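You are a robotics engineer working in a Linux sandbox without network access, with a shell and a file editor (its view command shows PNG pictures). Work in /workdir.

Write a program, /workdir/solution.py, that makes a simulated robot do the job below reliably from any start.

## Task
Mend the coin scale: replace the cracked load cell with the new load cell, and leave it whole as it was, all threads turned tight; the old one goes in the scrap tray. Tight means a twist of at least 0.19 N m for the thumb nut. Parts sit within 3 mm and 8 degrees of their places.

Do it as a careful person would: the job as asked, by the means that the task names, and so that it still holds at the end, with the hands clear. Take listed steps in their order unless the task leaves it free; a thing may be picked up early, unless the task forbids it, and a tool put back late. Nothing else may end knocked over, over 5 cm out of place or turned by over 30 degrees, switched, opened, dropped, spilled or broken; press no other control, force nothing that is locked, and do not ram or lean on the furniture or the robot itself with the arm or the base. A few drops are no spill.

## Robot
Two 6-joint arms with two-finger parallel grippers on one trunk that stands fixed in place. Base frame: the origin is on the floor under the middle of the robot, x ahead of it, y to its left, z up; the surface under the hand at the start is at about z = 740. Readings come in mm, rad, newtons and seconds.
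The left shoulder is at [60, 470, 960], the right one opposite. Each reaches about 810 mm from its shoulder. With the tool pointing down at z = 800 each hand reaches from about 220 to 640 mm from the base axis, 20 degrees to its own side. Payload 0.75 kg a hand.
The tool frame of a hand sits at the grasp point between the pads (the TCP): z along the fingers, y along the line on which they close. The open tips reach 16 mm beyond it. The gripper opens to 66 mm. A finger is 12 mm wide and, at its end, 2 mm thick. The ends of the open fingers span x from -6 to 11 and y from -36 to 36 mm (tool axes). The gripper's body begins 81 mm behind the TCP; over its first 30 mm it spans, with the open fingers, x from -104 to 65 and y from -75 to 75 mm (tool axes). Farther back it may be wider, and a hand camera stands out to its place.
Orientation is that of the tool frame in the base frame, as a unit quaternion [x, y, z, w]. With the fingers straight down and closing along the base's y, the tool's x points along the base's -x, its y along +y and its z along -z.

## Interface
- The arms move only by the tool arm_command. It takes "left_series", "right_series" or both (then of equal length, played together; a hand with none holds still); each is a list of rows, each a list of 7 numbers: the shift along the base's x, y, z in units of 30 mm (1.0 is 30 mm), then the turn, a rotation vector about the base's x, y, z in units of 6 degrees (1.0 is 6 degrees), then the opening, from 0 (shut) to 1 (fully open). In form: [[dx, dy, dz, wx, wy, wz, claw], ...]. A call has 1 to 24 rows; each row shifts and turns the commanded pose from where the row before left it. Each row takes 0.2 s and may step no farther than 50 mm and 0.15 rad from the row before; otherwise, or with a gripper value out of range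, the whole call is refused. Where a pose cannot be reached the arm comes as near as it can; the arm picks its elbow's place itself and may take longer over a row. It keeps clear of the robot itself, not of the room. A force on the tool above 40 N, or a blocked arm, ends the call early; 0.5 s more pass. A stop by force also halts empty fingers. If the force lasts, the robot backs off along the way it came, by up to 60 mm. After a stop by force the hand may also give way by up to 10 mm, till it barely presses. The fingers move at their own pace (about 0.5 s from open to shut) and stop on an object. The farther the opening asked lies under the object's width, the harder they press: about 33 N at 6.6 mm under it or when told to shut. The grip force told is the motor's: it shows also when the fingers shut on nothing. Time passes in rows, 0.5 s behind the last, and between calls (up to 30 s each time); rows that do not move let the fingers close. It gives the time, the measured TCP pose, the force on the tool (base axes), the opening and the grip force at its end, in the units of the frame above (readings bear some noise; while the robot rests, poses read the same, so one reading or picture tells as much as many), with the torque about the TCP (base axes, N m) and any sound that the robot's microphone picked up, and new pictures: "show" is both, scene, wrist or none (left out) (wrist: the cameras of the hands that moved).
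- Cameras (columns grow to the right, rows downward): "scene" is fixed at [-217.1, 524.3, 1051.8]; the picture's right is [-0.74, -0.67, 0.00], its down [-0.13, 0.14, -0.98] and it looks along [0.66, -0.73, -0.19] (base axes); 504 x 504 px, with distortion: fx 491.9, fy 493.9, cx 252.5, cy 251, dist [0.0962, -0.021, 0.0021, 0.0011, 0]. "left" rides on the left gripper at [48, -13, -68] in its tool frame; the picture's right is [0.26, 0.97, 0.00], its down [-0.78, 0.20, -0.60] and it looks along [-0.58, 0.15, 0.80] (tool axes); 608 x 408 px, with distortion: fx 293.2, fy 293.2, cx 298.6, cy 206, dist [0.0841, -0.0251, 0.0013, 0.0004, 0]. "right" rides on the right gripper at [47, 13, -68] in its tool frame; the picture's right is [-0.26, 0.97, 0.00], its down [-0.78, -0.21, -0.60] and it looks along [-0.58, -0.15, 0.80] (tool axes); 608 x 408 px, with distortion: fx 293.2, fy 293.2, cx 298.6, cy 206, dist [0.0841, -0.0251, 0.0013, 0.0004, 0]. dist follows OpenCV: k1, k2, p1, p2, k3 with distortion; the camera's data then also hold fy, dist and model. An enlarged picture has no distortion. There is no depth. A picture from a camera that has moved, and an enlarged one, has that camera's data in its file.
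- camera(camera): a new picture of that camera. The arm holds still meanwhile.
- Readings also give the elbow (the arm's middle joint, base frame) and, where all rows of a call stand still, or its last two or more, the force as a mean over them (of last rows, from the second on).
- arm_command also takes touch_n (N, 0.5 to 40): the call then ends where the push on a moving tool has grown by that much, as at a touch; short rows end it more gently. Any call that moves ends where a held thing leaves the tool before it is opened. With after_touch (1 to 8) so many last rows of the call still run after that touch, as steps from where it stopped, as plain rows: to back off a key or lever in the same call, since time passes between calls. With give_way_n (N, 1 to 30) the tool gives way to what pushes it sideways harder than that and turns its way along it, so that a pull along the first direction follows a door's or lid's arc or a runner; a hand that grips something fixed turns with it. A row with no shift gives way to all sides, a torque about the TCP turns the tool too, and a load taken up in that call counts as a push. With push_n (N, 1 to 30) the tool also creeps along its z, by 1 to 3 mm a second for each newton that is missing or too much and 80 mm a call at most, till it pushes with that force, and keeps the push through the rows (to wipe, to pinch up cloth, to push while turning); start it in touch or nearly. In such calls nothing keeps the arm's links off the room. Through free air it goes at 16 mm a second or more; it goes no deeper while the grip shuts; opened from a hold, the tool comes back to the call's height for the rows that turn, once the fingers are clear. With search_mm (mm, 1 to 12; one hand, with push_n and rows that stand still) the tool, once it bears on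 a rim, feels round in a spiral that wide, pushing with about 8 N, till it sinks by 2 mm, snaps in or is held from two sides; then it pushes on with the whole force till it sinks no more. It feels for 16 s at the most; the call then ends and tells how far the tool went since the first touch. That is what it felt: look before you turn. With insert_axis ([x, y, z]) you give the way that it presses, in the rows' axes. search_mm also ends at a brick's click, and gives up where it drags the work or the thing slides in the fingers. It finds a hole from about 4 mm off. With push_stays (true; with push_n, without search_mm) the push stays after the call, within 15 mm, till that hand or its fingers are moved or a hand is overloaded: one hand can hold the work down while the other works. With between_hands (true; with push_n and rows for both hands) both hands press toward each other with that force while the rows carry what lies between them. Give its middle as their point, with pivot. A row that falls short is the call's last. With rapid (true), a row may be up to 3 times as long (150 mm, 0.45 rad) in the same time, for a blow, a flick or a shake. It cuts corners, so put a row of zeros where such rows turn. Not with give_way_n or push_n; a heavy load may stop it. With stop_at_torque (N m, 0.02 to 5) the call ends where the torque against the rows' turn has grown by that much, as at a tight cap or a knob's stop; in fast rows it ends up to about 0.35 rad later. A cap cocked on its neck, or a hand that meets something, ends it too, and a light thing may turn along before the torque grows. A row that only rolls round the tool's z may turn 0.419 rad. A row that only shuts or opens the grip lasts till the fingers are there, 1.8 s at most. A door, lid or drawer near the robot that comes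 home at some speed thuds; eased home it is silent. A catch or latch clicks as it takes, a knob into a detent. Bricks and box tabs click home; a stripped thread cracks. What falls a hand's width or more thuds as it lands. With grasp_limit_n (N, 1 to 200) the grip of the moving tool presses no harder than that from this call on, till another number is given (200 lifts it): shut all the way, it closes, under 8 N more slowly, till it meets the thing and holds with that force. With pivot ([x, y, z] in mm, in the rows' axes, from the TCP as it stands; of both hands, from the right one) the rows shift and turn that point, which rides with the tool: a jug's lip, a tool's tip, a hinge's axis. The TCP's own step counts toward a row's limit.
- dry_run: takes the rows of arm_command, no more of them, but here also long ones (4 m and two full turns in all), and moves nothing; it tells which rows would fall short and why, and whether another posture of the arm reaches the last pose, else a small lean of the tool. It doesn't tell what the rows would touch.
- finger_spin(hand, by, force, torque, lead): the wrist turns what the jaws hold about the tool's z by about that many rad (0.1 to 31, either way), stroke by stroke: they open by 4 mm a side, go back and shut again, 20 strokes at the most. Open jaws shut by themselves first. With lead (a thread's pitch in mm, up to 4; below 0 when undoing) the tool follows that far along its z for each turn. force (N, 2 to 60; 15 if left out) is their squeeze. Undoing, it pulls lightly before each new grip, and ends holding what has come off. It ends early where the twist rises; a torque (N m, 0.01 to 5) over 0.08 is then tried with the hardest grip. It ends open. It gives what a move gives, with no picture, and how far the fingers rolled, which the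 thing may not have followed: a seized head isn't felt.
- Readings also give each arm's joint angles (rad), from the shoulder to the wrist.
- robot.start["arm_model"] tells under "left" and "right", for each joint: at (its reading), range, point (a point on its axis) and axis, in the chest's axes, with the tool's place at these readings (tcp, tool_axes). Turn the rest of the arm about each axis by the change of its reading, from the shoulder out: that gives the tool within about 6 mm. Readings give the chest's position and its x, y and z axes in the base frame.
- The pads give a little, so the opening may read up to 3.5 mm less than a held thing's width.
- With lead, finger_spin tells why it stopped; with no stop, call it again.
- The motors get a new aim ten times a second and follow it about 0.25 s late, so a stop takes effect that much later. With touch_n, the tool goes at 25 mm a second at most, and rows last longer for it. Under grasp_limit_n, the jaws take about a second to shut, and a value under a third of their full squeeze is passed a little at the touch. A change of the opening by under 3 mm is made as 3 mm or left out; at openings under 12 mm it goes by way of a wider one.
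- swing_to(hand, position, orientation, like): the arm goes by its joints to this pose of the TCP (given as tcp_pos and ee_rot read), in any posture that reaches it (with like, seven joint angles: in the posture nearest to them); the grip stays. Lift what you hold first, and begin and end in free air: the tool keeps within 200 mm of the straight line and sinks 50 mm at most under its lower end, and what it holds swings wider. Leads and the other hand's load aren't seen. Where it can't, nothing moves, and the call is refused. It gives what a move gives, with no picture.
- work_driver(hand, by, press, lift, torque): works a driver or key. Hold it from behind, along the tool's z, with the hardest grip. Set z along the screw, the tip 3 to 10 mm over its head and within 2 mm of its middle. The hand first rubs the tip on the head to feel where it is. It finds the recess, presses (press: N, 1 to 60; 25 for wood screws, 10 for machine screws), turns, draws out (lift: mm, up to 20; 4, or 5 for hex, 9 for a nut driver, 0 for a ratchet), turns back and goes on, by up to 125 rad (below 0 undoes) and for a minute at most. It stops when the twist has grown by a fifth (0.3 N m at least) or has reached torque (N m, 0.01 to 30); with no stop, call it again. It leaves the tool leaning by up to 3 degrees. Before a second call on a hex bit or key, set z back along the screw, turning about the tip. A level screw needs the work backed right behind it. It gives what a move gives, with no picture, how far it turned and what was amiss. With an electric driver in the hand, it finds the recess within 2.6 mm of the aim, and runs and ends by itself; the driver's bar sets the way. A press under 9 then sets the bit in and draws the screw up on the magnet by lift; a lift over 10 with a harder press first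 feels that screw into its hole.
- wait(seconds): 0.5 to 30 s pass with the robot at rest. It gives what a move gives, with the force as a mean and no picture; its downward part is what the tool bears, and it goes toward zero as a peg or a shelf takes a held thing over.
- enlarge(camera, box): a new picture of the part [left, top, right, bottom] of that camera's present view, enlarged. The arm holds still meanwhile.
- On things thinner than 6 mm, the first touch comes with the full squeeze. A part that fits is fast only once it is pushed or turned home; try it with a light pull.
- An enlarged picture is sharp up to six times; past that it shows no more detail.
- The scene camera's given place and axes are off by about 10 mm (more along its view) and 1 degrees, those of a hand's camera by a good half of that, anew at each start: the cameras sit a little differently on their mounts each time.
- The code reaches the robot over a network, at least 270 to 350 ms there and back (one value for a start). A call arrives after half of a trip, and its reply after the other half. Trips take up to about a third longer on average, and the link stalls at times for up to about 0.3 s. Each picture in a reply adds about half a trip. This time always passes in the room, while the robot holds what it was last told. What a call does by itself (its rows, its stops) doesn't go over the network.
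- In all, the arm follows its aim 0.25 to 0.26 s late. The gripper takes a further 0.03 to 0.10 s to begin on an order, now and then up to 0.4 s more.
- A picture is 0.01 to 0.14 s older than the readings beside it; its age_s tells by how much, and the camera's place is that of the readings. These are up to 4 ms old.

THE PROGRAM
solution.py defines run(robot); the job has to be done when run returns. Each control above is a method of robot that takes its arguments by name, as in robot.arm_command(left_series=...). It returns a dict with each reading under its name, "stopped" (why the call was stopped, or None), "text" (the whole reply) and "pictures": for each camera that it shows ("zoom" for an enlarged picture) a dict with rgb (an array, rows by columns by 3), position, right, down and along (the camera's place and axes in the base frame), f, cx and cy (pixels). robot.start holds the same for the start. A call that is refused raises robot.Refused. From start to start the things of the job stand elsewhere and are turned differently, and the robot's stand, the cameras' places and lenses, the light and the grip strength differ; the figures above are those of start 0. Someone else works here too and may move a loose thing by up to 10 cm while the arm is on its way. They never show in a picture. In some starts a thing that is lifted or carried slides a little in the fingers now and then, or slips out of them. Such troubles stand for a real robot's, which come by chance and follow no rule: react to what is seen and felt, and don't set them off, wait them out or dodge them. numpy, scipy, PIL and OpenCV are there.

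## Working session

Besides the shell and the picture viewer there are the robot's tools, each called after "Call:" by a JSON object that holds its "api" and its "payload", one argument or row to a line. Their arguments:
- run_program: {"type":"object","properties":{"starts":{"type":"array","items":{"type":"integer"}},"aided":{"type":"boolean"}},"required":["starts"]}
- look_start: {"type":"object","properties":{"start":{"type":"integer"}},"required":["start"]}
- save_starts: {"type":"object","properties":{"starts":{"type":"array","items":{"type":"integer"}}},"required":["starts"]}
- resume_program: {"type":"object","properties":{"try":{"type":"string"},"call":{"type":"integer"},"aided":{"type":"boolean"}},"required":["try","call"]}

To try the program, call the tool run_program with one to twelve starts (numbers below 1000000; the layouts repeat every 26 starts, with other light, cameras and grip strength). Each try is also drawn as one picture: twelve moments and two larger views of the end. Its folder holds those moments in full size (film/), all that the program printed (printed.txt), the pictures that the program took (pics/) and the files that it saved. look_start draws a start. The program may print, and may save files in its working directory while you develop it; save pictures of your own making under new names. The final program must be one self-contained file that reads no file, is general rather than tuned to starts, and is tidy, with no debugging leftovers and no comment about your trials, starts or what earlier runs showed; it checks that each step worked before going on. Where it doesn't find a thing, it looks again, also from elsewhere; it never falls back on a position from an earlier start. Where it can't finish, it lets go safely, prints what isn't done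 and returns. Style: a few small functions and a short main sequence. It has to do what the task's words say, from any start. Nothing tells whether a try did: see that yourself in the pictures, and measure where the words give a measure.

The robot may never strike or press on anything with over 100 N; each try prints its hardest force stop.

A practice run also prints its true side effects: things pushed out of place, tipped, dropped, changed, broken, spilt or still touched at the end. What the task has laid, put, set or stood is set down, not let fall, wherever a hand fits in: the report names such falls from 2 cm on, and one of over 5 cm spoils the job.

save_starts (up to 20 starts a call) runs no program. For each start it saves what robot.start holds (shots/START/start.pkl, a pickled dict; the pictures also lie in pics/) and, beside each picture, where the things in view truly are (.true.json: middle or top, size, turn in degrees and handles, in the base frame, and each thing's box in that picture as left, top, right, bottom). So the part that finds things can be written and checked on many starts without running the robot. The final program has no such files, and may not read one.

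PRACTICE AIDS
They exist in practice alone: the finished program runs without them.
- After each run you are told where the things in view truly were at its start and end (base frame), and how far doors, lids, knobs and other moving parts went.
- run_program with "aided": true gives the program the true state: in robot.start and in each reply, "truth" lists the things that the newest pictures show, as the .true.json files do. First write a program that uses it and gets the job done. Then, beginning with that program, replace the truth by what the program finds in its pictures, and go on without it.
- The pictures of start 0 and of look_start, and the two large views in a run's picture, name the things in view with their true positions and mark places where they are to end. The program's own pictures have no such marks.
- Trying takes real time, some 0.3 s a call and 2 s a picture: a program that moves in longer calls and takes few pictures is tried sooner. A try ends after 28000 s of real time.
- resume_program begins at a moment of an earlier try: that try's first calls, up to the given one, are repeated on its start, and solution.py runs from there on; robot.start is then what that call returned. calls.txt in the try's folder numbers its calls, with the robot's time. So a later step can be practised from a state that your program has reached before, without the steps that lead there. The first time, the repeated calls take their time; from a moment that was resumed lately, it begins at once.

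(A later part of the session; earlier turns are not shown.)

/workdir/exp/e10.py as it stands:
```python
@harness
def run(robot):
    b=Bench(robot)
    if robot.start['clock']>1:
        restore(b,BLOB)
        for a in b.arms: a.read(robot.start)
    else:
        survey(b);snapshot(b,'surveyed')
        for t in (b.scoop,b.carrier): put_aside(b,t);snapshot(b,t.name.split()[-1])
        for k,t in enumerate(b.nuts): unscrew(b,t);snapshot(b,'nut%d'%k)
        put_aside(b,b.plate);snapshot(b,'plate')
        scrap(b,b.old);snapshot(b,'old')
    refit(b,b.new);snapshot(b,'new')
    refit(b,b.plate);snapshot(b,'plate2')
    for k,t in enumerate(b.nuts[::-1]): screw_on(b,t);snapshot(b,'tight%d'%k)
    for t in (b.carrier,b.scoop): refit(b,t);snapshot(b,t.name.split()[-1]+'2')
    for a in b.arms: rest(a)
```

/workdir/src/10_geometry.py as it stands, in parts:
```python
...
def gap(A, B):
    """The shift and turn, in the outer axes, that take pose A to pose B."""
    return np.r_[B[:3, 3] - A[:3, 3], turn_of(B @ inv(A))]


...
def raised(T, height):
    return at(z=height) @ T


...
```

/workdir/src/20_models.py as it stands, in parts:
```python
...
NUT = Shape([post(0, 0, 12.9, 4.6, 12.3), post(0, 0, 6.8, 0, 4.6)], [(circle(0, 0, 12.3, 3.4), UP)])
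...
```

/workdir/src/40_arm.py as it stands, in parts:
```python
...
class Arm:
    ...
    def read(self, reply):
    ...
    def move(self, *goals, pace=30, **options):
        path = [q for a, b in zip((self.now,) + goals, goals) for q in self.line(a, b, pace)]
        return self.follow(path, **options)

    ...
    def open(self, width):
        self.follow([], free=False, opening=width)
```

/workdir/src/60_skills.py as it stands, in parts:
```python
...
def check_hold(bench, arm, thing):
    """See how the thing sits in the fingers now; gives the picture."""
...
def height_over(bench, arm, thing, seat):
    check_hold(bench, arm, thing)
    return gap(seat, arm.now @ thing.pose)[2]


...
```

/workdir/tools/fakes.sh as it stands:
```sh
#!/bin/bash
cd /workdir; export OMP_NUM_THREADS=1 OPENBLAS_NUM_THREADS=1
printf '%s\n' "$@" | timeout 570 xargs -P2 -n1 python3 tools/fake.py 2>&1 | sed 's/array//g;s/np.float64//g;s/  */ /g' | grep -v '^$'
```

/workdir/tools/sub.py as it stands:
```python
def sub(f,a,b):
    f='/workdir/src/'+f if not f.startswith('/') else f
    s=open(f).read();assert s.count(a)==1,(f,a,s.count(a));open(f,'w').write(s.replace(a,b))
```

```bash
cd /workdir; cat src/50_bench.py src/80_main.py; cat dev/log.py; cat tools/build.py
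```

```text
# ---------------------------------------------------------------- what lies on the bench

# How far a fit may stray from what is expected (mm, degrees): in the tool's axes for HELD, else in the thing's.
HELD, SLID, ON_STUD = (2.5, 0.4, 2.5, 0.6, 2, 0.6), (10, 0.5, 10, 1, 15, 1), (0.4, 0.4, 4, 0.5, 0.5, 0.1)
LYING, PROPPED, SEATED = (8, 8, 2, 0.5, 0.5, 8), (8, 8, 3, 3, 0.7, 8), (0.8, 0.8, 1.5, 0.7, 0.5, 1.2)


class Thing:
    """A loose thing; its pose is in the scale's axes, or in the tool's while an arm holds it.

    It is gripped across its width, with the tips at the height low, at one of its holds (cost, yaw, y).
    It slides by depth onto its seat."""

    def __init__(self, name, shape, colour, mark, width=0, holds=(), low=0, depth=0, seat=None):
        self.name, self.shape, self.colour, self.mark = name, shape, colour, mark
        self.width, self.holds, self.low, self.depth = width, holds, low, depth
        self.seat, self.pose, self.seated, self.lost = seat, seat, seat is not None, seat is None
        self.holder, self.height = None, shape.points[:, 2].max()

    def looks_right(self, photo, T, blockers):
        """Whether the thing's mark has its colour in the picture, as far as it shows."""
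        points = carry(T, self.mark)
        pixels = photo.project(points)
        u, v = pixels[photo.inside(pixels) & ~hidden(points, blockers)].round().astype(int).T
        return len(u) < 4 or photo.colour(self.colour)[v, u].mean() > 0.35

    def squared(self):
        """Its pose in the hand, put right so that it lies flat against both pads."""
        across = self.pose[1, :3] * [1, 1, 0]
        if self.shape is not NUT:
            across = across * (np.abs(across) == np.abs(across).max())
        turn = np.degrees(np.cross(self.pose[:3, :3] @ across / norm(across), (0, 1, 0)))
        T = pose(turn=turn) @ self.pose
        return pose((0, -T[1, 3], 0)) @ T


def hidden(points, blockers):
    """Which points, in the camera's axes, lie behind one of the blockers."""
    behind = points[:, 2] < 20
    for shape, T, margin in blockers:
        behind |= shape.hides(inv(T)[:3, 3], carry(inv(T), points), margin)
    return behind


def upright(x, y, z, yaw=0, lean=0):
    """A tool pose whose camera looks along yaw, with the fingers leaning that way."""
    return at(x, y, z, yaw) @ pose(turn=(0, -lean, 0)) @ DOWN


class Bench:
    CELLS = np.stack(np.meshgrid(np.arange(-188, 100, 4.0), np.arange(-368, 370, 4.0), [0], indexing='ij'), -1)[:, :, 0]

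    def __init__(self, robot):
        self.arms = [Arm(robot, 'left'), Arm(robot, 'right')]
        self.free = np.zeros(self.CELLS.shape[:2], bool)
        cell = 22, [(0, -90, 22), (0.4, 90, 22), (0.7, -90, 8), (1.1, 90, 8)], 5, 10
        self.old = Thing('cracked load cell', CELL, 'grey', ring(0, 45, 22, 8, 5, 3), *cell, at(0, 27, 28))
        self.new = Thing('new load cell', CELL, 'green', ring(0, -30, 22, 7.5, 11.5, 6), *cell)
        self.plate = Thing('clamp plate', PLATE, 'blue', ring(0, 0, 9, 12, 10, 8), 28, [(0, 0, 0), (0, 180, 0)],
                           2.5, 18, at(0, STUD_Y, 50))
        self.nuts = [Thing('thumb nut', NUT, 'brass', circle(0, 0, 12.4, 9), 26, [(0, a, 0) for a in range(0, 360, 30)],
                           3.5, 3, at(x, STUD_Y, 59)) for x in (-STUD_X, STUD_X)]
        self.carrier = Thing('scoop carrier', CARRIER, 'black', ring(0, 0, 19, 10, 24, 9), 30,
                             [(0, 90, 0), (0, -90, 0)], 5, 11, self.old.seat @ ON_CELL)
        self.scoop = Thing('coin scoop', SCOOP, 'grey', ring(0, 0, 24, 14, 30, 12), 56, [(0, 90, -20), (0, -90, 20)],
                           13, 8, self.carrier.seat @ ON_CARRIER)
        self.tray = Thing('scrap tray', TRAY, 'red', ring(0, 0, 28, 36, 80, 30))
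        self.things = [self.old, self.new, self.plate, *self.nuts, self.carrier, self.scoop, self.tray]

    def lying(self, but=()):
        return [t for t in self.things if not t.lost and not t.holder and t not in but]

    def load(self, arm):
        return [t for t in self.things if t.holder is arm]

    def blockers(self, arm, but=()):
        """What may hide things from this arm's camera, the scale's base aside."""
        view = arm.view
        return ([(fingers(round(arm.width)), arm.mount, 1.0)]
                + [(t.shape, arm.mount @ t.pose, 1.5) for t in self.load(arm) if t not in but]
                + [(t.shape, view @ t.pose, 0.3) for t in self.lying(but)])

    def scale(self):
        return joined([(BASE, np.eye(4))] + [(t.shape, t.pose) for t in self.things if t.seated])

    def sight_scale(self, arm, photo, start=None):
        """Correct the arm's errors by the scale as the picture shows it."""
        lever, H = np.eye(6), arm.sensitivity()
        lever[:3, 3:] = -np.radians(skew(arm.now[:3, 3]))
        doubt = np.sqrt(np.diag(inv(lever) @ H @ arm.doubt @ H.T @ inv(lever).T))
        T, share, cover = find(photo, self.scale(), arm.view if start is None else start,
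                               self.blockers(arm, [t for t in self.things if t.seated]),
                               3 * doubt + [2, 2, 2, 0.5, 0.5, 0.5], 8 + 6 * norm(doubt[:3]))
        noise = 9 * lever @ cover @ lever.T + np.diag(np.square([0.1, 0.1, 0.1, 0.05, 0.05, 0.05]))
        return share > 0.5 and arm.learn(inv(T) @ arm.mount, noise)

    def jolt(self, by):
        """Allow for the board having been pushed by about that much."""
        for arm in self.arms:
            arm.doubt[[6, 7, 11], [6, 7, 11]] += np.square([by, by, by / 4])

    def chart(self, arm, photo):
        """Note which of the board's cells the picture shows bare."""
        points = carry(arm.view, self.CELLS.reshape(-1, 3))
        pixels = photo.project(points)
        index = np.flatnonzero(photo.inside(pixels) & (points[:, 2] > 0.4 * norm(points, axis=1)) & (points[:, 2] < 400))
        u, v = pixels[index].round().astype(int).T
        shown = ~photo.cover(self.blockers(arm) + [(BASE, arm.view, 0)])[v, u]
        self.free.flat[index[shown]] = photo.colour('board')[v, u][shown]

    def look(self, arm):
        photo = arm.photo()
        self.sight_scale(arm, photo)
        self.chart(arm, photo)
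        return photo

    def spot(self, arm, photo, thing, guess, spread, reach=0):
        """Fit a thing near its guessed pose; tells whether it is there."""
        frame, own = (arm.mount, guess) if thing.holder else (arm.view @ guess, np.eye(4))
        blockers = self.blockers(arm, [thing]) + [(BASE, arm.view, -1)]
        T, share, _ = find(photo, joined([(thing.shape, own)]), frame, blockers, spread, reach)
        if share < 0.5 or not thing.looks_right(photo, T @ own, blockers):
            return False
        thing.pose = inv(arm.mount if thing.holder else arm.view) @ T @ own
        return True

    def spot_lying(self, arm, photo, thing):
        """Fit a thing where it was last known to lie; one that is not there counts as lost."""
        guess, spread = (thing.pose, PROPPED) if thing is self.new else (levelled(thing.pose), LYING)
        thing.lost = not self.spot(arm, photo, thing, guess, spread, 30)
        if thing.lost:
            raise Trouble(f'the {thing.name} is not where it was')

    def discover(self, arm, photo, thing):
        """Look for a lost thing anywhere in the picture."""
        blockers = self.blockers(arm) + [(BASE, arm.view, -1)]
        pixels = blobs(photo.colour(thing.colour) & ~photo.cover(blockers), 40)
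        anchor = thing.mark.mean(0)
        for T, share, _ in hunt(photo, arm.view, thing.shape, anchor, pixels, blockers, (20, 20, 5, 3, 1, 15)):
            whole = len(photo.outline(thing.shape, T, blockers)[0]) / len(thing.shape.seen_from(inv(T)[:3, 3]))
            if share > 0.55 and whole > 0.7 and thing.looks_right(photo, T, blockers):
                thing.pose, thing.lost = inv(arm.view) @ T, False
                return


# ---------------------------------------------------------------- getting to know the bench

def rest(arm):
    """Take the hand up and out of the other one's way."""
    goal = arm.base @ upright(270, 450 * arm.side, 970, -30 * arm.side)
    if norm(gap(arm.now, goal)[:3]) > 60:
        arm.move(raised(arm.now, max(0, 130 - arm.now[2, 3])), goal, pace=40)


def calibrate_camera(arm):
    """Find the camera's true place on the hand from the fingers in its pictures."""
    views = []
    for width in (15, 40, 66):
        arm.open(width)
        photo = arm.photo()
        views.append((photo, fingers(arm.width, 8), ()))
    told, fits = inv(photo.told) @ arm.forward(arm.q)[0], []
    for depth in range(-24, 25, 6):
        T = at(z=depth) @ told
        shift = scan(*views[-1][:2], T, (), 60, 3)[1]
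        T = pose(np.r_[shift * (97 + depth) / photo.focus, 0]) @ T
        fits.append(settle(views, T, told, (6, 6, 6, 0.5, 0.5, 0.5), (8, 6, 4, 3, 2, 2, 1.4, 1, 1)))
    T, share, _ = max(fits, key=lambda fit: fit[1])
    if share > 0.5:
        arm.mount = T
    return share > 0.5


def find_scale(bench, arm):
    """Look for the scale by its blue plate, and move the arm's axes to it."""
    photo = arm.photo()
    blockers = [(fingers(66), arm.mount, 1.0)]
    pixels = blobs(photo.colour('blue') & ~photo.cover(blockers), 25)
    for T, share, _ in hunt(photo, arm.view, bench.scale(), (0, STUD_Y, 57), pixels, blockers, (30, 30, 30, 6, 6, 10))[:1]:
        if share > 0.6:
            found = inv(arm.view) @ T
            arm.base = inv(at(*found[:2, 3], 0, yaw_of(found))) @ arm.base
            return bench.sight_scale(arm, photo, T)
    return False


def get_bearings(bench, arm):
    calibrated = False
    for x, y, yaw in ((370, 120, -40), (390, 20, 0), (370, 200, -10), (400, 40, -70), (300, 100, -20)):
        arm.move(arm.base @ upright(x, y * arm.side, 970, yaw * arm.side, 5))
        calibrated = calibrated or calibrate_camera(arm)
        if calibrated and find_scale(bench, arm):
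            return
    raise Trouble(f'the {arm.name} camera did not find the scale')


def viewpoints(arm):
    """Poses from which this arm's camera sees its side of the board."""
    poses = [upright(x, y * arm.side, z, yaw * arm.side, lean) for x, y, z, yaw, lean in (
        (-120, 20, 190, 0, -10), (-60, 90, 150, -60, 10), (10, 200, 180, -100, -10), (-30, 230, 220, -30, -10),
        (-140, 220, 230, 0, -10))]
    return [T for T in poses if arm.strain(T) < np.inf]


def survey(bench):
    """Let each arm learn its errors, chart the board, and find the new cell and the tray."""
    for arm in bench.arms:
        arm.base = at(z=-749)
        rest(arm)
    for arm in bench.arms[::-1]:
        get_bearings(bench, arm)
        for T in viewpoints(arm):
            arm.move(T)
            photo = bench.look(arm)
            for thing in (bench.new, bench.tray):
                if thing.lost:
                    bench.discover(arm, photo, thing)
        rest(arm)
# ---------------------------------------------------------------- the steps of the job

def on_stud(nut):
    return norm(gap(nut.seat, nut.pose)[:2]) < 3 and nut.pose[2, 3] < STUD_TOP


def put_aside(bench, thing):
    bring(bench, thing, parking(bench, thing))


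def unscrew(bench, nut):
    if not on_stud(nut):
        return put_aside(bench, nut)
    spinner = Spinner(bench, nut)
    spinner.undo()
    park(bench, spinner.arm, nut, spinner.middle + np.array([0, -60, 60]))


def scrap(bench, cell):
    bring(bench, cell, [(0, levelled(bench.tray.pose) @ IN_TRAY @ at(yaw=yaw)) for yaw in (0, 180)], lay_in_tray)


def refit(bench, thing):
    seats = {bench.new: bench.old.seat, bench.plate: bench.plate.seat}
    if thing is bench.carrier:
        seats[thing] = bench.new.pose @ ON_CELL
    if thing is bench.scoop:
        seats[thing] = bench.carrier.pose @ ON_CARRIER
    bring(bench, thing, [(0, seats[thing])], seat_on)


def screw_on(bench, nut):
    spinner = Spinner(bench, nut)
    if not on_stud(nut):
        spinner.put_on()
    spinner.do_up()
# ================================================================ development only
import pickle,time,os,traceback,base64,zlib
np.set_printoptions(suppress=True,precision=2,linewidth=220)
_f=open('log.txt','w');LOG=[];CALL=[0,0.0];TRUTH={}
def say(*a): print('[%d %.0fs]'%tuple(CALL),*a,file=_f,flush=True)
class Spy:
    def __init__(s,r): s._r=r;s.start=r.start;s.Refused=r.Refused
    def __getattr__(s,n):
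        f=getattr(s._r,n)
        def g(**kw):
            CALL[0]+=1;r=f(**kw);CALL[1]=r.get('clock',CALL[1])
            t=r.get('truth')
            if t: TRUTH['t']=t if isinstance(t,list) else t['things']
            if n in('camera','enlarge'): LOG.append(dict(kind='shot',call=CALL[0]))
            if n not in('arm_command','camera','wait','enlarge') or r.get('stopped') or 'sound' in r.get('text',''): say(n,{k:v for k,v in kw.items() if 'series' not in k},'->',' | '.join(l for l in r['text'].split('\n') if not l.startswith(('left_','right_','chest','clock'))))
            return r
        return g
def truth(name):
    return [t for t in TRUTH.get('t',[]) if t['name']==name]
def s6(T): return np.r_[T[:3,3],turn_of(at(yaw=-yaw_of(T))@T)[:2],yaw_of(T)]
def wrap(cls,name,after):
    f=getattr(cls,name) if cls else globals()[name]
    def g(*a,**k):
        r=f(*a,**k);after(r,*a,**k);return r
    if cls: setattr(cls,name,g)
    else: globals()[name]=g
FIT=[None]
def _photo(r,arm): r.call=CALL[0];r.hand=arm.name
wrap(Arm,'photo',_photo)
def _find(r,photo,shape,guess,blockers,spread,reach=0):
    FIT[0]=r;LOG.append(dict(kind='fit',call=photo.call,hand=photo.hand,T=r[0],guess=guess,share=r[1],px=photo.outline(shape,r[0],blockers)[1].astype(np.float32),px0=photo.outline(shape,guess,blockers)[1].astype(np.float32),spread=spread,reach=reach))
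wrap(None,'find',_find)
_learn=Arm.learn
def learn(arm,seen,noise):
    m=gap(arm.now,seen);ok=_learn(arm,seen,noise);say('  scale',arm.name,'share %.2f'%FIT[0][1],'miss',m,'sd',np.sqrt(np.diag(noise)),'' if ok else 'REFUSED');return ok
Arm.learn=learn
def _sight(r,bench,arm,photo,start=None):
    if not r: say('  scale not seen, share %.2f'%FIT[0][1],len(LOG[-1]['px']))
    LOG.append(dict(kind='look',call=photo.call,hand=arm.name,view=arm.view,mount=arm.mount,q=arm.q,width=arm.width,things=[(t.name,t.pose,t.holder and t.holder.name,t.seated) for t in bench.things],truth=TRUTH.get('t')))
wrap(Bench,'sight_scale',_sight)
def _spot(r,bench,arm,photo,thing,*a,**k):
    L=LOG[-1];say('  spot',thing.name,'held' if thing.holder else '',r,'share %.2f'%FIT[0][1],'n',len(L['px']),'moved',six(inv(L['guess'])@L['T']),'at',s6(arm.now@thing.pose if thing.holder else thing.pose))
wrap(Bench,'spot',_spot)
def _disc(r,bench,arm,photo,thing): say('  discover',thing.name,'' if thing.lost else s6(thing.pose))
wrap(Bench,'discover',_disc)
def _hunt(r,photo,view,shape,anchor,pixels,blockers,spread):
    say('  hunt',len(pixels),[round(f[1],2) for f in r])
    if r: LOG.append(dict(kind='fit',call=photo.call,hand=photo.hand,T=r[0][0],guess=r[0][0],share=r[0][1],px=photo.outline(shape,r[0][0],blockers)[1],px0=np.array(pixels)))
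wrap(None,'hunt',_hunt)
def _follow(r,arm,path,free=True,**o):
    if not len(path): return
    LOG.append(dict(kind='move',call=CALL[0],hand=arm.name,aim=arm.aim,q=arm.q,goal=path[-1],lag=arm.lag,sag=arm.sag,free=free,stop=r,J=arm.forward(arm.q)[1],T=arm.forward(arm.q)[0],width=arm.width,F=arm.force,M=arm.moment,n=len(path),opts=o))
    g=arm.placed(path[-1]);say('move',arm.name,len(path),'to',g[:3,3],'err',gap(g,arm.now),'off',((arm.aim-arm.q)*1000).round(),'F',arm.force,'M',arm.moment,'w',arm.width,o or '',r or '')
wrap(Arm,'follow',_follow)
def _open(r,arm,width,**o): say('open',arm.name,width,'->',arm.width,arm.reply[arm.name+'_grasp_force'],'F',arm.force,'M',arm.moment,'at',arm.now[:3,3])
wrap(Arm,'open',_open)
def snapshot(bench,tag):
    S=dict(arms=[{k:v for k,v in a.__dict__.items() if k not in('robot','reply')} for a in bench.arms],free=bench.free,things=[{k:(v and v.name if k=='holder' else v) for k,v in t.__dict__.items() if k in('pose','seated','holder','lost')} for t in bench.things],call=CALL[0])
    LOG.append(dict(kind='snap',tag=tag,call=CALL[0],state=S));say('=== snapshot',tag)
def restore(bench,blob):
    S=pickle.loads(zlib.decompress(base64.b64decode(blob)))
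    for a,d in zip(bench.arms,S['arms']):
        a.__dict__.update(d)
        if 'short' not in d: a.lag=np.sign(a.lag);a.sag=np.zeros(6)
    bench.free=S['free'];CALL[0]=S['call']
    for t,d in zip(bench.things,S['things']):
        t.__dict__.update(d);t.lost=d.get('lost',t.pose is None);t.holder=t.holder and [a for a in bench.arms if a.name==t.holder][0]
def harness(main):
    def run(robot):
        t=time.process_time()
        try: main(Spy(robot))
        except Exception: say(traceback.format_exc());print(traceback.format_exc()[-600:])
        finally: say('cpu',time.process_time()-t);pickle.dump(LOG,open('log.pkl','wb'))
    return run
def _route(r,bench,thing,places):
    say('ROUTE',thing.name,r[0].name,'lean %d'%round(180-tilt_of(r[1])),'grip at',r[1][:3,3],'x',r[1][:3,0],'from',s6(thing.pose),'to',s6(r[2]),'whole' if r[3] else 'half')
wrap(None,'route',_route)
def _spin(r,s,bench,nut): say('SPINNER',s.arm.name,'lean',s.lean,'span',s.span,'middle',s.middle)
wrap(Spinner,'__init__',_spin)
def _meas(r,s,photo): say('HEIGHT %.2f'%s.height,r,'yaw',s.yaw)
wrap(Spinner,'spot',_meas)
def _swing(r,s,angle,step,down=0,**o): say('SWING %.0f step %d down %.1f -> yaw %.1f'%(angle,step,down,s.yaw),'off',gap(s.hand(s.yaw),s.arm.now))
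wrap(Spinner,'swing',_swing)
def _ho(r,bench,arm,thing,seat): say('OVER',thing.name,'depth',thing.depth,gap(seat,arm.now@thing.pose))
wrap(None,'height_over',_ho)
"""build.py [exp.py] [run tag]  -> solution.py; without arguments the final program"""
import sys,glob,pickle,zlib,base64
parts=[open(f).read().strip('\n') for f in sorted(glob.glob('/workdir/src/*.py'))]
if len(sys.argv)>1:
    parts.append(open('/workdir/dev/log.py').read())
    if len(sys.argv)>2:
        L=pickle.load(open(glob.glob(f'/workdir/runs/{sys.argv[2]}*/log.pkl')[0],'rb'))
        e=[e for e in L if e['kind']=='snap' and e['tag']==sys.argv[3]][-1]
        parts.append('BLOB=%r'%base64.b64encode(zlib.compress(pickle.dumps(e['state']))));print('resume at call',e['call'])
    parts.append(open(sys.argv[1]).read())
open('/workdir/solution.py','w').write('\n\n\n'.join(parts)+'\n')
compile(open('/workdir/solution.py').read(),'s','exec')
```

```bash
cd /workdir; cat src/60_skills.py src/70_nuts.py
```

```text
# ---------------------------------------------------------------- planning a grip and a way

LEANS = (0, 8, -8, 16, -16, 24, -24, 30, -30)


def obstacles(bench, but=()):
    return [(BASE, np.eye(4))] + [(t.shape, t.pose) for t in bench.lying(but)]


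def clashes(bench, arm, T, width, but):
    """Whether the hand at this pose would touch the board, a thing, the robot's stand or what stands behind."""
    near = [(shape, P) for shape, P in obstacles(bench, but) if norm(gap(P, T)[:2]) < 260]
    for part, margin in ((fingers(min(width, 66)), 1.5), (PALM, 6)):
        points = carry(T, part.points)
        x, _, z = carry(inv(arm.base), points).T
        if points[:, 2].min() < min(margin, 0) or BEHIND.holds(points, 0) or ((x < 200) & (z < 850)).any():
            return True
        for shape, P in near:
            if shape.holds(carry(inv(P), points), margin) or part.holds(carry(inv(T) @ P, shape.points), margin):
                return True
    return False


def grip_on(thing, yaw, y, lean):
    """The tool's pose in the thing's axes."""
    T = upright(0, 0, 0, yaw, lean)
    pad = carry(T, (0, 0, 12))
    return at(-pad[0], y - pad[1], thing.low - carry(T, FINGER[:2])[:, 2].min()) @ T


def grip_cost(bench, arm, thing, grip, place):
    """What it costs to hold the thing at a place, and above it; inf where the arm cannot."""
    T = place @ grip
    strain = arm.strain(raised(T, min(45, max(20, 88 - place[2, 3]))))
    return strain if strain < np.inf and not clashes(bench, arm, T, thing.width + 14, [thing]) else np.inf


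def best_place(bench, arm, thing, grip, places, limit=np.inf):
    """The cheapest (cost, pose) of the places, given alike, for this grip; its cost has to stay under limit."""
    best = np.inf, None
    for extra, place in sorted(places, key=lambda p: p[0]):
        if extra >= min(limit, best[0]):
            break
        best = min(best, (extra + grip_cost(bench, arm, thing, grip, place), place), key=lambda p: p[0])
    return best


def plan(bench, thing, start, places):
    """The best (cost, arm, grip, place) to take a thing from start to one of the places."""
    best, least = (np.inf, None, None, None), min((cost for cost, _ in places), default=np.inf)
    for lean, arm, (cost, yaw, y) in product(LEANS, bench.arms, thing.holds):
        grip, cost = grip_on(thing, yaw, y, lean), cost + abs(lean) / 10
        if cost + least < best[0]:
            cost += grip_cost(bench, arm, thing, grip, start)
        if cost + least < best[0]:
            extra, place = best_place(bench, arm, thing, grip, places, best[0] - cost)
            best = min(best, (cost + extra, arm, grip, place), key=lambda p: p[0])
    return best


def room_for(bench, thing, yaw):
    """The board's cells where the thing, turned along or across the board, has room for itself and the fingers."""
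    free = bench.free.astype(np.uint8)
    for shape, P in obstacles(bench, [thing]):
        corners = (carry(P, shape.points)[:, :2] - bench.CELLS[0, 0, :2]) / 4
        cv2.fillConvexPoly(free, cv2.convexHull(corners[:, ::-1].round().astype(np.int32)), 0)
    half = np.abs(carry(at(yaw=yaw), thing.shape.points)[:, :2]).max(0)
    half = (half + np.where(np.abs(2 * half - thing.width) < 3, 20, 10)) // 4
    return cv2.erode(free, np.ones((2 * half + 1).astype(int), np.uint8), borderType=cv2.BORDER_CONSTANT,
                     borderValue=0) > 0


def free_places(bench, thing, yaws=(0,)):
    return [at(*point, yaw) for yaw in yaws for point in bench.CELLS[::3, ::3][room_for(bench, thing, yaw)[::3, ::3]]]


def off_middle(bench, place):
    """How far a place is from the stretch before the scale where the hands pass things on; 1 at its rim."""
    x, y, _ = place[:3, 3] - (-135, bench.arms[0].base[1, 3], 0)
    return max(abs(x) / 70, abs(y) / 130)


def parking(bench, thing, yaws=(0,)):
    """Free places with their cost: best close by, and out of the way."""
    return [(norm(place[:2, 3]) / 200 + 4 * (off_middle(bench, place) < 1), place)
            for place in free_places(bench, thing, yaws)]


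def route(bench, thing, places):
    """A plan for the whole way, else for its first half, after which another grip goes on; and whether it is whole."""
    cost, *whole = plan(bench, thing, thing.pose, places)
    if cost < 7:
        return *whole, True
    halfway = sorted(free_places(bench, thing, (0, 180)), key=lambda place: off_middle(bench, place))[:90:5]
    onward = [(plan(bench, thing, place, places)[0], place) for place in halfway]
    detour, *half = plan(bench, thing, thing.pose, onward)
    if min(cost, detour) == np.inf:
        raise Trouble(f'neither hand can move the {thing.name}')
    return (*whole, True) if cost < detour + 2 else (*half, False)


def lowest(bench, arm, T):
    """The height of the lowest point of the hand and its load, at the tool pose T."""
    points = [FINGER[:2]] + [carry(t.pose, t.shape.points) for t in bench.load(arm)]
    return carry(T, np.vstack(points))[:, 2].min()


def travel(bench, arm, goal):
    """Go up, across and down to a pose, clear of all that lies along the way."""
    for other in bench.arms:
        if other is not arm:
            rest(other)
    start = arm.now
    points = np.vstack([carry(P, shape.points) for shape, P in obstacles(bench)])
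    way = np.linspace(start[:2, 3], goal[:2, 3], 20)
    apart = norm(points[:, None, :2] - way, axis=2).min(1)
    span = 90 if bench.load(arm) else 50
    ceiling = max(38, (points[:, 2] - 0.5 * (apart - span).clip(0)).max()) + 12
    stops = [raised(T, max(0, ceiling - lowest(bench, arm, T))) for T in (start, goal)]
    if norm(gap(start, goal)[:2]) < 15 and norm(gap(start, goal)[3:]) < 10:
        stops = []
    if arm.move(*[T for T in stops if min(norm(gap(T, start)), norm(gap(T, goal))) > 1], goal):
        raise Trouble('the hand was stopped on its way')


# ---------------------------------------------------------------- taking and setting down

def above(thing, grip, clearance):
    """The tool's pose on the way to a grip, with the fingertips that far above the thing."""
    return raised(thing.pose @ grip, thing.height - thing.low + clearance)


def reach_for(bench, arm, thing, grip, spot):
    """Bring the open fingers round a thing, which spot finds anew in each picture."""
    arm.opening = min(66, thing.width + 14)
    travel(bench, arm, above(thing, grip, 16))
    for clearance in (5, None):
        spot(bench.look(arm))
        goal = above(thing, grip, clearance) if clearance else thing.pose @ grip
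        arm.move(goal, pace=12)
        arm.trim(goal, 1.5 if clearance else 1.2, 3 if clearance else 1.5)


def check_grip(arm, thing):
    if abs(arm.width - thing.width + 0.6) > 2.5:
        raise Trouble(f'the fingers do not hold the {thing.name}')


def check_hold(bench, arm, thing):
    """See how the thing sits in the fingers now; gives the picture."""
    check_grip(arm, thing)
    photo = bench.look(arm)
    if not any(bench.spot(arm, photo, thing, thing.squared(), *leeway) for leeway in ((HELD, 12), (SLID, 50))):
        raise Trouble(f'the {thing.name} is not in the hand as it was')
    return photo


def lift(bench, arm, thing):
    """Draw the gripped thing straight up, off whatever it sits on."""
    check_grip(arm, thing)
    thing.pose, thing.holder, thing.seated = inv(arm.now) @ thing.pose, arm, False
    if arm.move(raised(arm.now, thing.depth + 12), pace=6, free=False):
        raise Trouble(f'the {thing.name} did not come up')
    check_hold(bench, arm, thing)


def take(bench, arm, thing, grip):
    reach_for(bench, arm, thing, grip, lambda photo: thing.seated or bench.spot_lying(arm, photo, thing))
    arm.open(0)
    lift(bench, arm, thing)


def release(bench, arm, thing):
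    """Let go and back off; gives a picture from there."""
    thing.pose, thing.holder = arm.now @ thing.pose, None
    arm.move(raised(arm.now, thing.height - thing.low + 14), pace=15, opening=thing.width + 12)
    return bench.look(arm)


def hover(bench, arm, thing, place, height):
    travel(bench, arm, raised(place, height) @ inv(thing.pose))
    return check_hold(bench, arm, thing)


def lower(bench, arm, thing, place):
    arm.move(raised(place, 8) @ inv(thing.pose), raised(place, -2.5) @ inv(thing.pose), pace=12, free=False)
    check_grip(arm, thing)
    bench.spot_lying(arm, release(bench, arm, thing), thing)


def set_down(bench, arm, thing, place):
    hover(bench, arm, thing, place, 42)
    i, j = ((carry(place, thing.shape.points)[:, :2] - bench.CELLS[0, 0, :2]) / 4).round().astype(int).T
    if bench.free[i, j].mean() < 0.8:
        raise Trouble(f'the place for the {thing.name} is taken')
    lower(bench, arm, thing, place)


def park(bench, arm, thing, yaws=(0, 180, 90, -90)):
    """Set a held thing down on a free place."""
    place = best_place(bench, arm, thing, inv(thing.pose), parking(bench, thing, yaws))[1]
    if place is None:
        raise Trouble(f'there is no room for the {thing.name}')
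    set_down(bench, arm, thing, place)


def lay_in_tray(bench, arm, thing, place):
    within = inv(bench.tray.pose) @ place
    bench.spot_lying(arm, hover(bench, arm, thing, place, 42), bench.tray)
    place = levelled(bench.tray.pose) @ within
    arm.move(raised(place, 42) @ inv(thing.pose))
    lower(bench, arm, thing, place)


def bring(bench, thing, places, put=set_down):
    """Take a thing to the best of the places, in two goes where one grip does not reach."""
    for _ in range(3):
        arm, grip, place, whole = route(bench, thing, places)
        take(bench, arm, thing, grip)
        if whole:
            return put(bench, arm, thing, place)
        set_down(bench, arm, thing, place)
    raise Trouble(f'the {thing.name} did not get to its place')


# ---------------------------------------------------------------- fitting a thing on its pins, studs or peg

def height_over(bench, arm, thing, seat):
    check_hold(bench, arm, thing)
    return gap(seat, arm.now @ thing.pose)[2]


def align(bench, arm, thing, seat):
    """Bring a held thing just above the start of its way down onto its seat."""
    arm.move(raised(seat, thing.depth + 4) @ inv(thing.pose), pace=6)
    for _ in range(4):
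        check_hold(bench, arm, thing)
        if arm.trim(raised(seat, thing.depth + 4) @ inv(thing.pose), 0.6):
            return


def engage(bench, arm, thing, seat):
    """Press the thing lightly on, and rub it round where it does not drop in; tells whether it has."""
    start = arm.now
    down = height_over(bench, arm, thing, seat) - thing.depth + 5
    arm.press(raised(start, -down * t) for t in (0.3, 0.6, 0.8, 1))
    for radius in (2, 4):
        if height_over(bench, arm, thing, seat) < thing.depth - 1.7:
            return True
        spiral = [at(r * np.cos(a), r * np.sin(a), -down) @ start
                  for r, a in zip(np.r_[np.linspace(radius / 2, radius, 15), 0], np.arange(16) * 0.85)]
        arm.press(spiral)
    return height_over(bench, arm, thing, seat) < thing.depth - 1.7


def insert(bench, arm, thing, seat):
    hover(bench, arm, thing, seat, thing.depth + 14)
    for _ in range(4):
        align(bench, arm, thing, seat)
        if engage(bench, arm, thing, seat):
            for _ in range(3):
                left = gap(seat, arm.now @ thing.pose)[2]
                if left < 1 and _ or thing.shape is NUT:
                    return
                arm.move(raised(arm.now, -left - 3), pace=4, free=False)
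                check_hold(bench, arm, thing)
        bench.jolt(0.5)
        arm.move(raised(arm.now, thing.depth + 12 - gap(seat, arm.now @ thing.pose)[2]), pace=6, free=False)
        check_hold(bench, arm, thing)
    raise Trouble(f'the {thing.name} did not go onto its seat')


def seat_on(bench, arm, thing, seat):
    insert(bench, arm, thing, seat)
    photo = release(bench, arm, thing)
    thing.seated = bench.spot(arm, photo, thing, seat, SEATED) and norm(gap(seat, thing.pose) / [2.5, 2.5, 2, 4, 4, 3]) < 1
    if not thing.seated:
        bench.spot_lying(arm, photo, thing)
        raise Trouble(f'the {thing.name} does not sit right')
# ---------------------------------------------------------------- turning the nuts

TIGHT = 0.3


class Spinner:
    """Turns a nut on its stud, stroke by stroke, with the arm and the lean that allow the longest strokes."""

    def __init__(self, bench, nut):
        self.bench, self.nut, self.yaw, best = bench, nut, None, -np.inf
        for lean, arm in product((0, 8, 14, 20, 26), bench.arms):
            grip = grip_on(nut, 0, 0, lean)
            if best < 330 - 3 * lean:
                fine = ''.join('01'[int(grip_cost(bench, arm, nut, grip, nut.seat @ at(yaw=yaw)) < 2.5)]
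                               for yaw in range(0, 360, 10)) * 2
                run = max(fine.split('0'), key=len)
                span = min(10 * len(run) - 10, 320)
                if span >= 40 and span - 3 * lean > best:
                    best, self.arm, self.grip, self.span, self.lean = span - 3 * lean, arm, grip, span, lean
                    self.middle = 10 * fine.index(run) + 5 * len(run) - 5
        if best == -np.inf:
            raise Trouble('neither hand can turn the thumb nut')

    @property
    def height(self):
        return self.nut.pose[2, 3] - self.nut.seat[2, 3]

    def hand(self, yaw):
        return self.nut.seat @ at(0, 0, self.height, yaw) @ self.grip

    def swing(self, angle, step, down=0, **options):
        """Turn the hand about the stud, in steps of that many degrees; gives the reason for a stop."""
        arm, path = self.arm, [self.arm.q]
        off = gap(self.hand(self.yaw), arm.now)[2]
        for t in np.linspace(0, 1, int(abs(angle) / step) + 2)[1:]:
            goal = raised(self.hand(self.yaw + t * angle), off - down * min(1, 4 * t))
            path.append(arm.solve(goal, path[-1], WHOLE if self.lean else FINE))
        stop = arm.follow(path[1:], free=bool(options.get('opening')), **options)
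        done = norm(np.array(path) - arm.q, axis=1).argmin() / (len(path) - 1)
        self.yaw += done * angle
        self.yaw += yaw_of(arm.now @ inv(self.hand(self.yaw)))
        self.bench.jolt(0.4)
        return stop

    def spot(self, photo):
        """See how high the nut stands over its seat; tells whether it is on its stud."""
        if not self.bench.spot(self.arm, photo, self.nut, self.nut.pose, ON_STUD):
            return False
        self.nut.pose = raised(self.nut.seat, self.height)
        return True

    def measure(self, photo):
        self.nut.lost = not self.spot(photo)
        if self.nut.lost:
            raise Trouble('the thumb nut is not on its stud')

    def regrip(self, sense):
        """Bring the open fingers round the nut at the start of a stroke; sense is 1 to undo and -1 to do up."""
        start = self.middle - sense * self.span / 2
        if self.yaw is None:
            self.nut.pose, self.nut.seated = raised(self.nut.seat, self.height), False
            reach_for(self.bench, self.arm, self.nut, at(yaw=start) @ self.grip, self.measure)
        else:
            self.swing(start - self.yaw, 12 if self.lean else 24, opening=self.nut.width + 12)
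            self.measure(self.bench.look(self.arm))
            self.arm.trim(self.hand(start), 1.3, 1.8)
        self.yaw = start

    def undo(self):
        """Turn the nut off its thread and lift it off the stud."""
        turns = self.height / PITCH
        for _ in range(4 + 3600 // self.span):
            self.regrip(1)
            if turns < THREAD - 0.5:
                turns = np.clip(turns, self.height / PITCH - 0.7, self.height / PITCH + 0.7)
            end = self.yaw + min(self.span, 360 * (THREAD + 0.6 - turns))
            turns += (end - self.yaw) / 360
            if self.height < 0.5:
                self.swing(30, 5, opening=0)
            self.swing(end - self.yaw, 9 if self.lean else 24, 1.5 * (turns > THREAD - 0.5),
                       opening=0 if self.arm.opening else None)
            check_grip(self.arm, self.nut)
            if turns > THREAD - 0.4 and (not self.spot(self.bench.look(self.arm)) or turns > THREAD + 0.5
                                         or self.height > THREAD + 1.3):
                self.nut.pose = self.nut.pose @ at(yaw=self.yaw)
                return lift(self.bench, self.arm, self.nut)
        raise Trouble('the thumb nut did not come undone')

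    def put_on(self):
        """Fetch the nut, set it on its stud and start it on the thread with the same grip."""
        bench, arm, nut = self.bench, self.arm, self.nut
        self.yaw = self.middle + self.span / 2
        places = [(abs(turn) / 200, at(*nut.pose[:3, 3], self.yaw - turn)) for turn in range(-40, 320, 20)]
        if best_place(bench, arm, nut, self.grip, places)[1] is None:
            bring(bench, nut, [best_place(bench, arm, nut, self.grip, parking(bench, nut, [self.middle]))])
            return self.put_on()
        nut.pose = best_place(bench, arm, nut, self.grip, places)[1]
        take(bench, arm, nut, self.grip)
        insert(bench, arm, nut, nut.seat @ at(0, 0, THREAD, self.yaw))
        nut.pose, nut.holder = raised(nut.seat, THREAD), None
        self.swing(-self.span, 8, 3)

    def do_up(self):
        """Turn the nut down till it has twice stopped the hand on its seat."""
        stops = 0
        for _ in range(6 + 3600 // self.span):
            self.regrip(-1)
            far = self.height - 1 > PITCH * self.span / 360
            self.arm.open(0)
            check_grip(self.arm, self.nut)
            step = 3 if stops else 8 if self.lean or not far else 24
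            stop = self.swing(-(40 if stops else self.span), step, 2.5 if self.height > THREAD - 1 else 1,
                              stop_at_torque=TIGHT if stops or far else TIGHT / 2)
            stops = stops + 1 if stop and not far else 0
            if stops == 2:
                self.arm.move(self.hand(self.yaw) @ at(z=-20), pace=12, opening=self.nut.width + 12)
                self.measure(self.bench.look(self.arm))
                self.nut.seated = self.height < 1
                if self.nut.seated:
                    self.nut.pose = self.nut.seat
                    return
                break
        raise Trouble('the thumb nut did not get tight')
```

```bash
cd /workdir; cat tools/sub.py; python3 - <<'E'
exec(open('tools/sub.py').read())
sub('src/60_skills.py','''            for _ in range(3):
                left = gap(seat, arm.now @ thing.pose)[2]
                if left < 1 and _ or thing.shape is NUT:
                    return
                arm.move(raised(arm.now, -left - 3), pace=4, free=False)
                check_hold(bench, arm, thing)
''','''            if thing.shape is NUT or push_home(bench, arm, thing, seat):
                return
''')
sub('src/60_skills.py','''def insert(bench, arm, thing, seat):''','''def push_home(bench, arm, thing, seat):
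    """Slide the thing the rest of its way down; tells whether it got there."""
    for _ in range(2):
        arm.move(raised(arm.now, -gap(seat, arm.now @ thing.pose)[2] - 3), pace=4, free=False)
        if height_over(bench, arm, thing, seat) < 1:
            return True
    return False


def insert(bench, arm, thing, seat):''')
E
python3 tools/build.py exp/e10.py 018_start13 pins; tools/fakes.sh 0 13 2>&1 | tail -5
```

```text
def sub(f,a,b):
    f='/workdir/src/'+f if not f.startswith('/') else f
    s=open(f).read();assert s.count(a)==1,(f,a,s.count(a));open(f,'w').write(s.replace(a,b))
resume at call 293
13 714s calls 353 [('cell', ([-115., -250., 4.]), 0), ('cell', ([-1., 27., 28.]), 0), ('plate', ([ 0., 72., 50.]), 0), ('nut', ([-28., 72., 59.]), -178), ('nut', ([28., 72., 59.]), -178), ('carrier', ([ -1., -24., 50.]), 0), ('scoop', ([ -1., -24., 62.]), 0), ('tray', ([-115., -250., 0.]), 0)] [(-0.16), (-0.16)]
0 902s calls 418 [('cell', ([-116., -251., 4.]), 0), ('cell', ([ 0., 27., 28.]), 0), ('plate', ([ 0., 71., 50.]), 0), ('nut', ([-28., 72., 59.]), -117), ('nut', ([28., 72., 59.]), 109), ('carrier', ([ 1., -25., 50.]), 0), ('scoop', ([ 1., -24., 62.]), 0), ('tray', ([-115., -250., 0.]), 0)] [(-0.16), (-0.16)]
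Traceback (most recent call last):
  File "<stdin>", line 2, in <module>
  File "<string>", line 3, in sub
FileNotFoundError: [Errno 2] No such file or directory: '/workdir/src/src/60_skills.py'
```

```bash
cd /workdir; python3 - <<'E'
exec(open('tools/sub.py').read())
sub('60_skills.py','''            for _ in range(3):
                left = gap(seat, arm.now @ thing.pose)[2]
                if left < 1 and _ or thing.shape is NUT:
                    return
                arm.move(raised(arm.now, -left - 3), pace=4, free=False)
                check_hold(bench, arm, thing)
''','''            if thing.shape is NUT or push_home(bench, arm, thing, seat):
                return
''')
sub('60_skills.py','''def insert(bench, arm, thing, seat):''','''def push_home(bench, arm, thing, seat):
    """Slide the thing the rest of its way down; tells whether it got there."""
    for _ in range(2):
        arm.move(raised(arm.now, -gap(seat, arm.now @ thing.pose)[2] - 3), pace=4, free=False)
        if height_over(bench, arm, thing, seat) < 1:
            return True
    return False


def insert(bench, arm, thing, seat):''')
E
python3 tools/build.py exp/e10.py 018_start13 pins; tools/fakes.sh 0 13 2>&1 | tail -5
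```

```text
resume at call 293
13 714s calls 353 [('cell', ([-115., -250., 4.]), 0), ('cell', ([-1., 27., 28.]), 0), ('plate', ([ 0., 72., 50.]), 0), ('nut', ([-28., 72., 59.]), -178), ('nut', ([28., 72., 59.]), -178), ('carrier', ([ -1., -24., 50.]), 0), ('scoop', ([ -1., -24., 62.]), 0), ('tray', ([-115., -250., 0.]), 0)] [(-0.16), (-0.16)]
0 902s calls 418 [('cell', ([-116., -251., 4.]), 0), ('cell', ([ 0., 27., 28.]), 0), ('plate', ([ 0., 71., 50.]), 0), ('nut', ([-28., 72., 59.]), -117), ('nut', ([28., 72., 59.]), 109), ('carrier', ([ 1., -25., 50.]), 0), ('scoop', ([ 1., -24., 62.]), 0), ('tray', ([-115., -250., 0.]), 0)] [(-0.16), (-0.16)]
```

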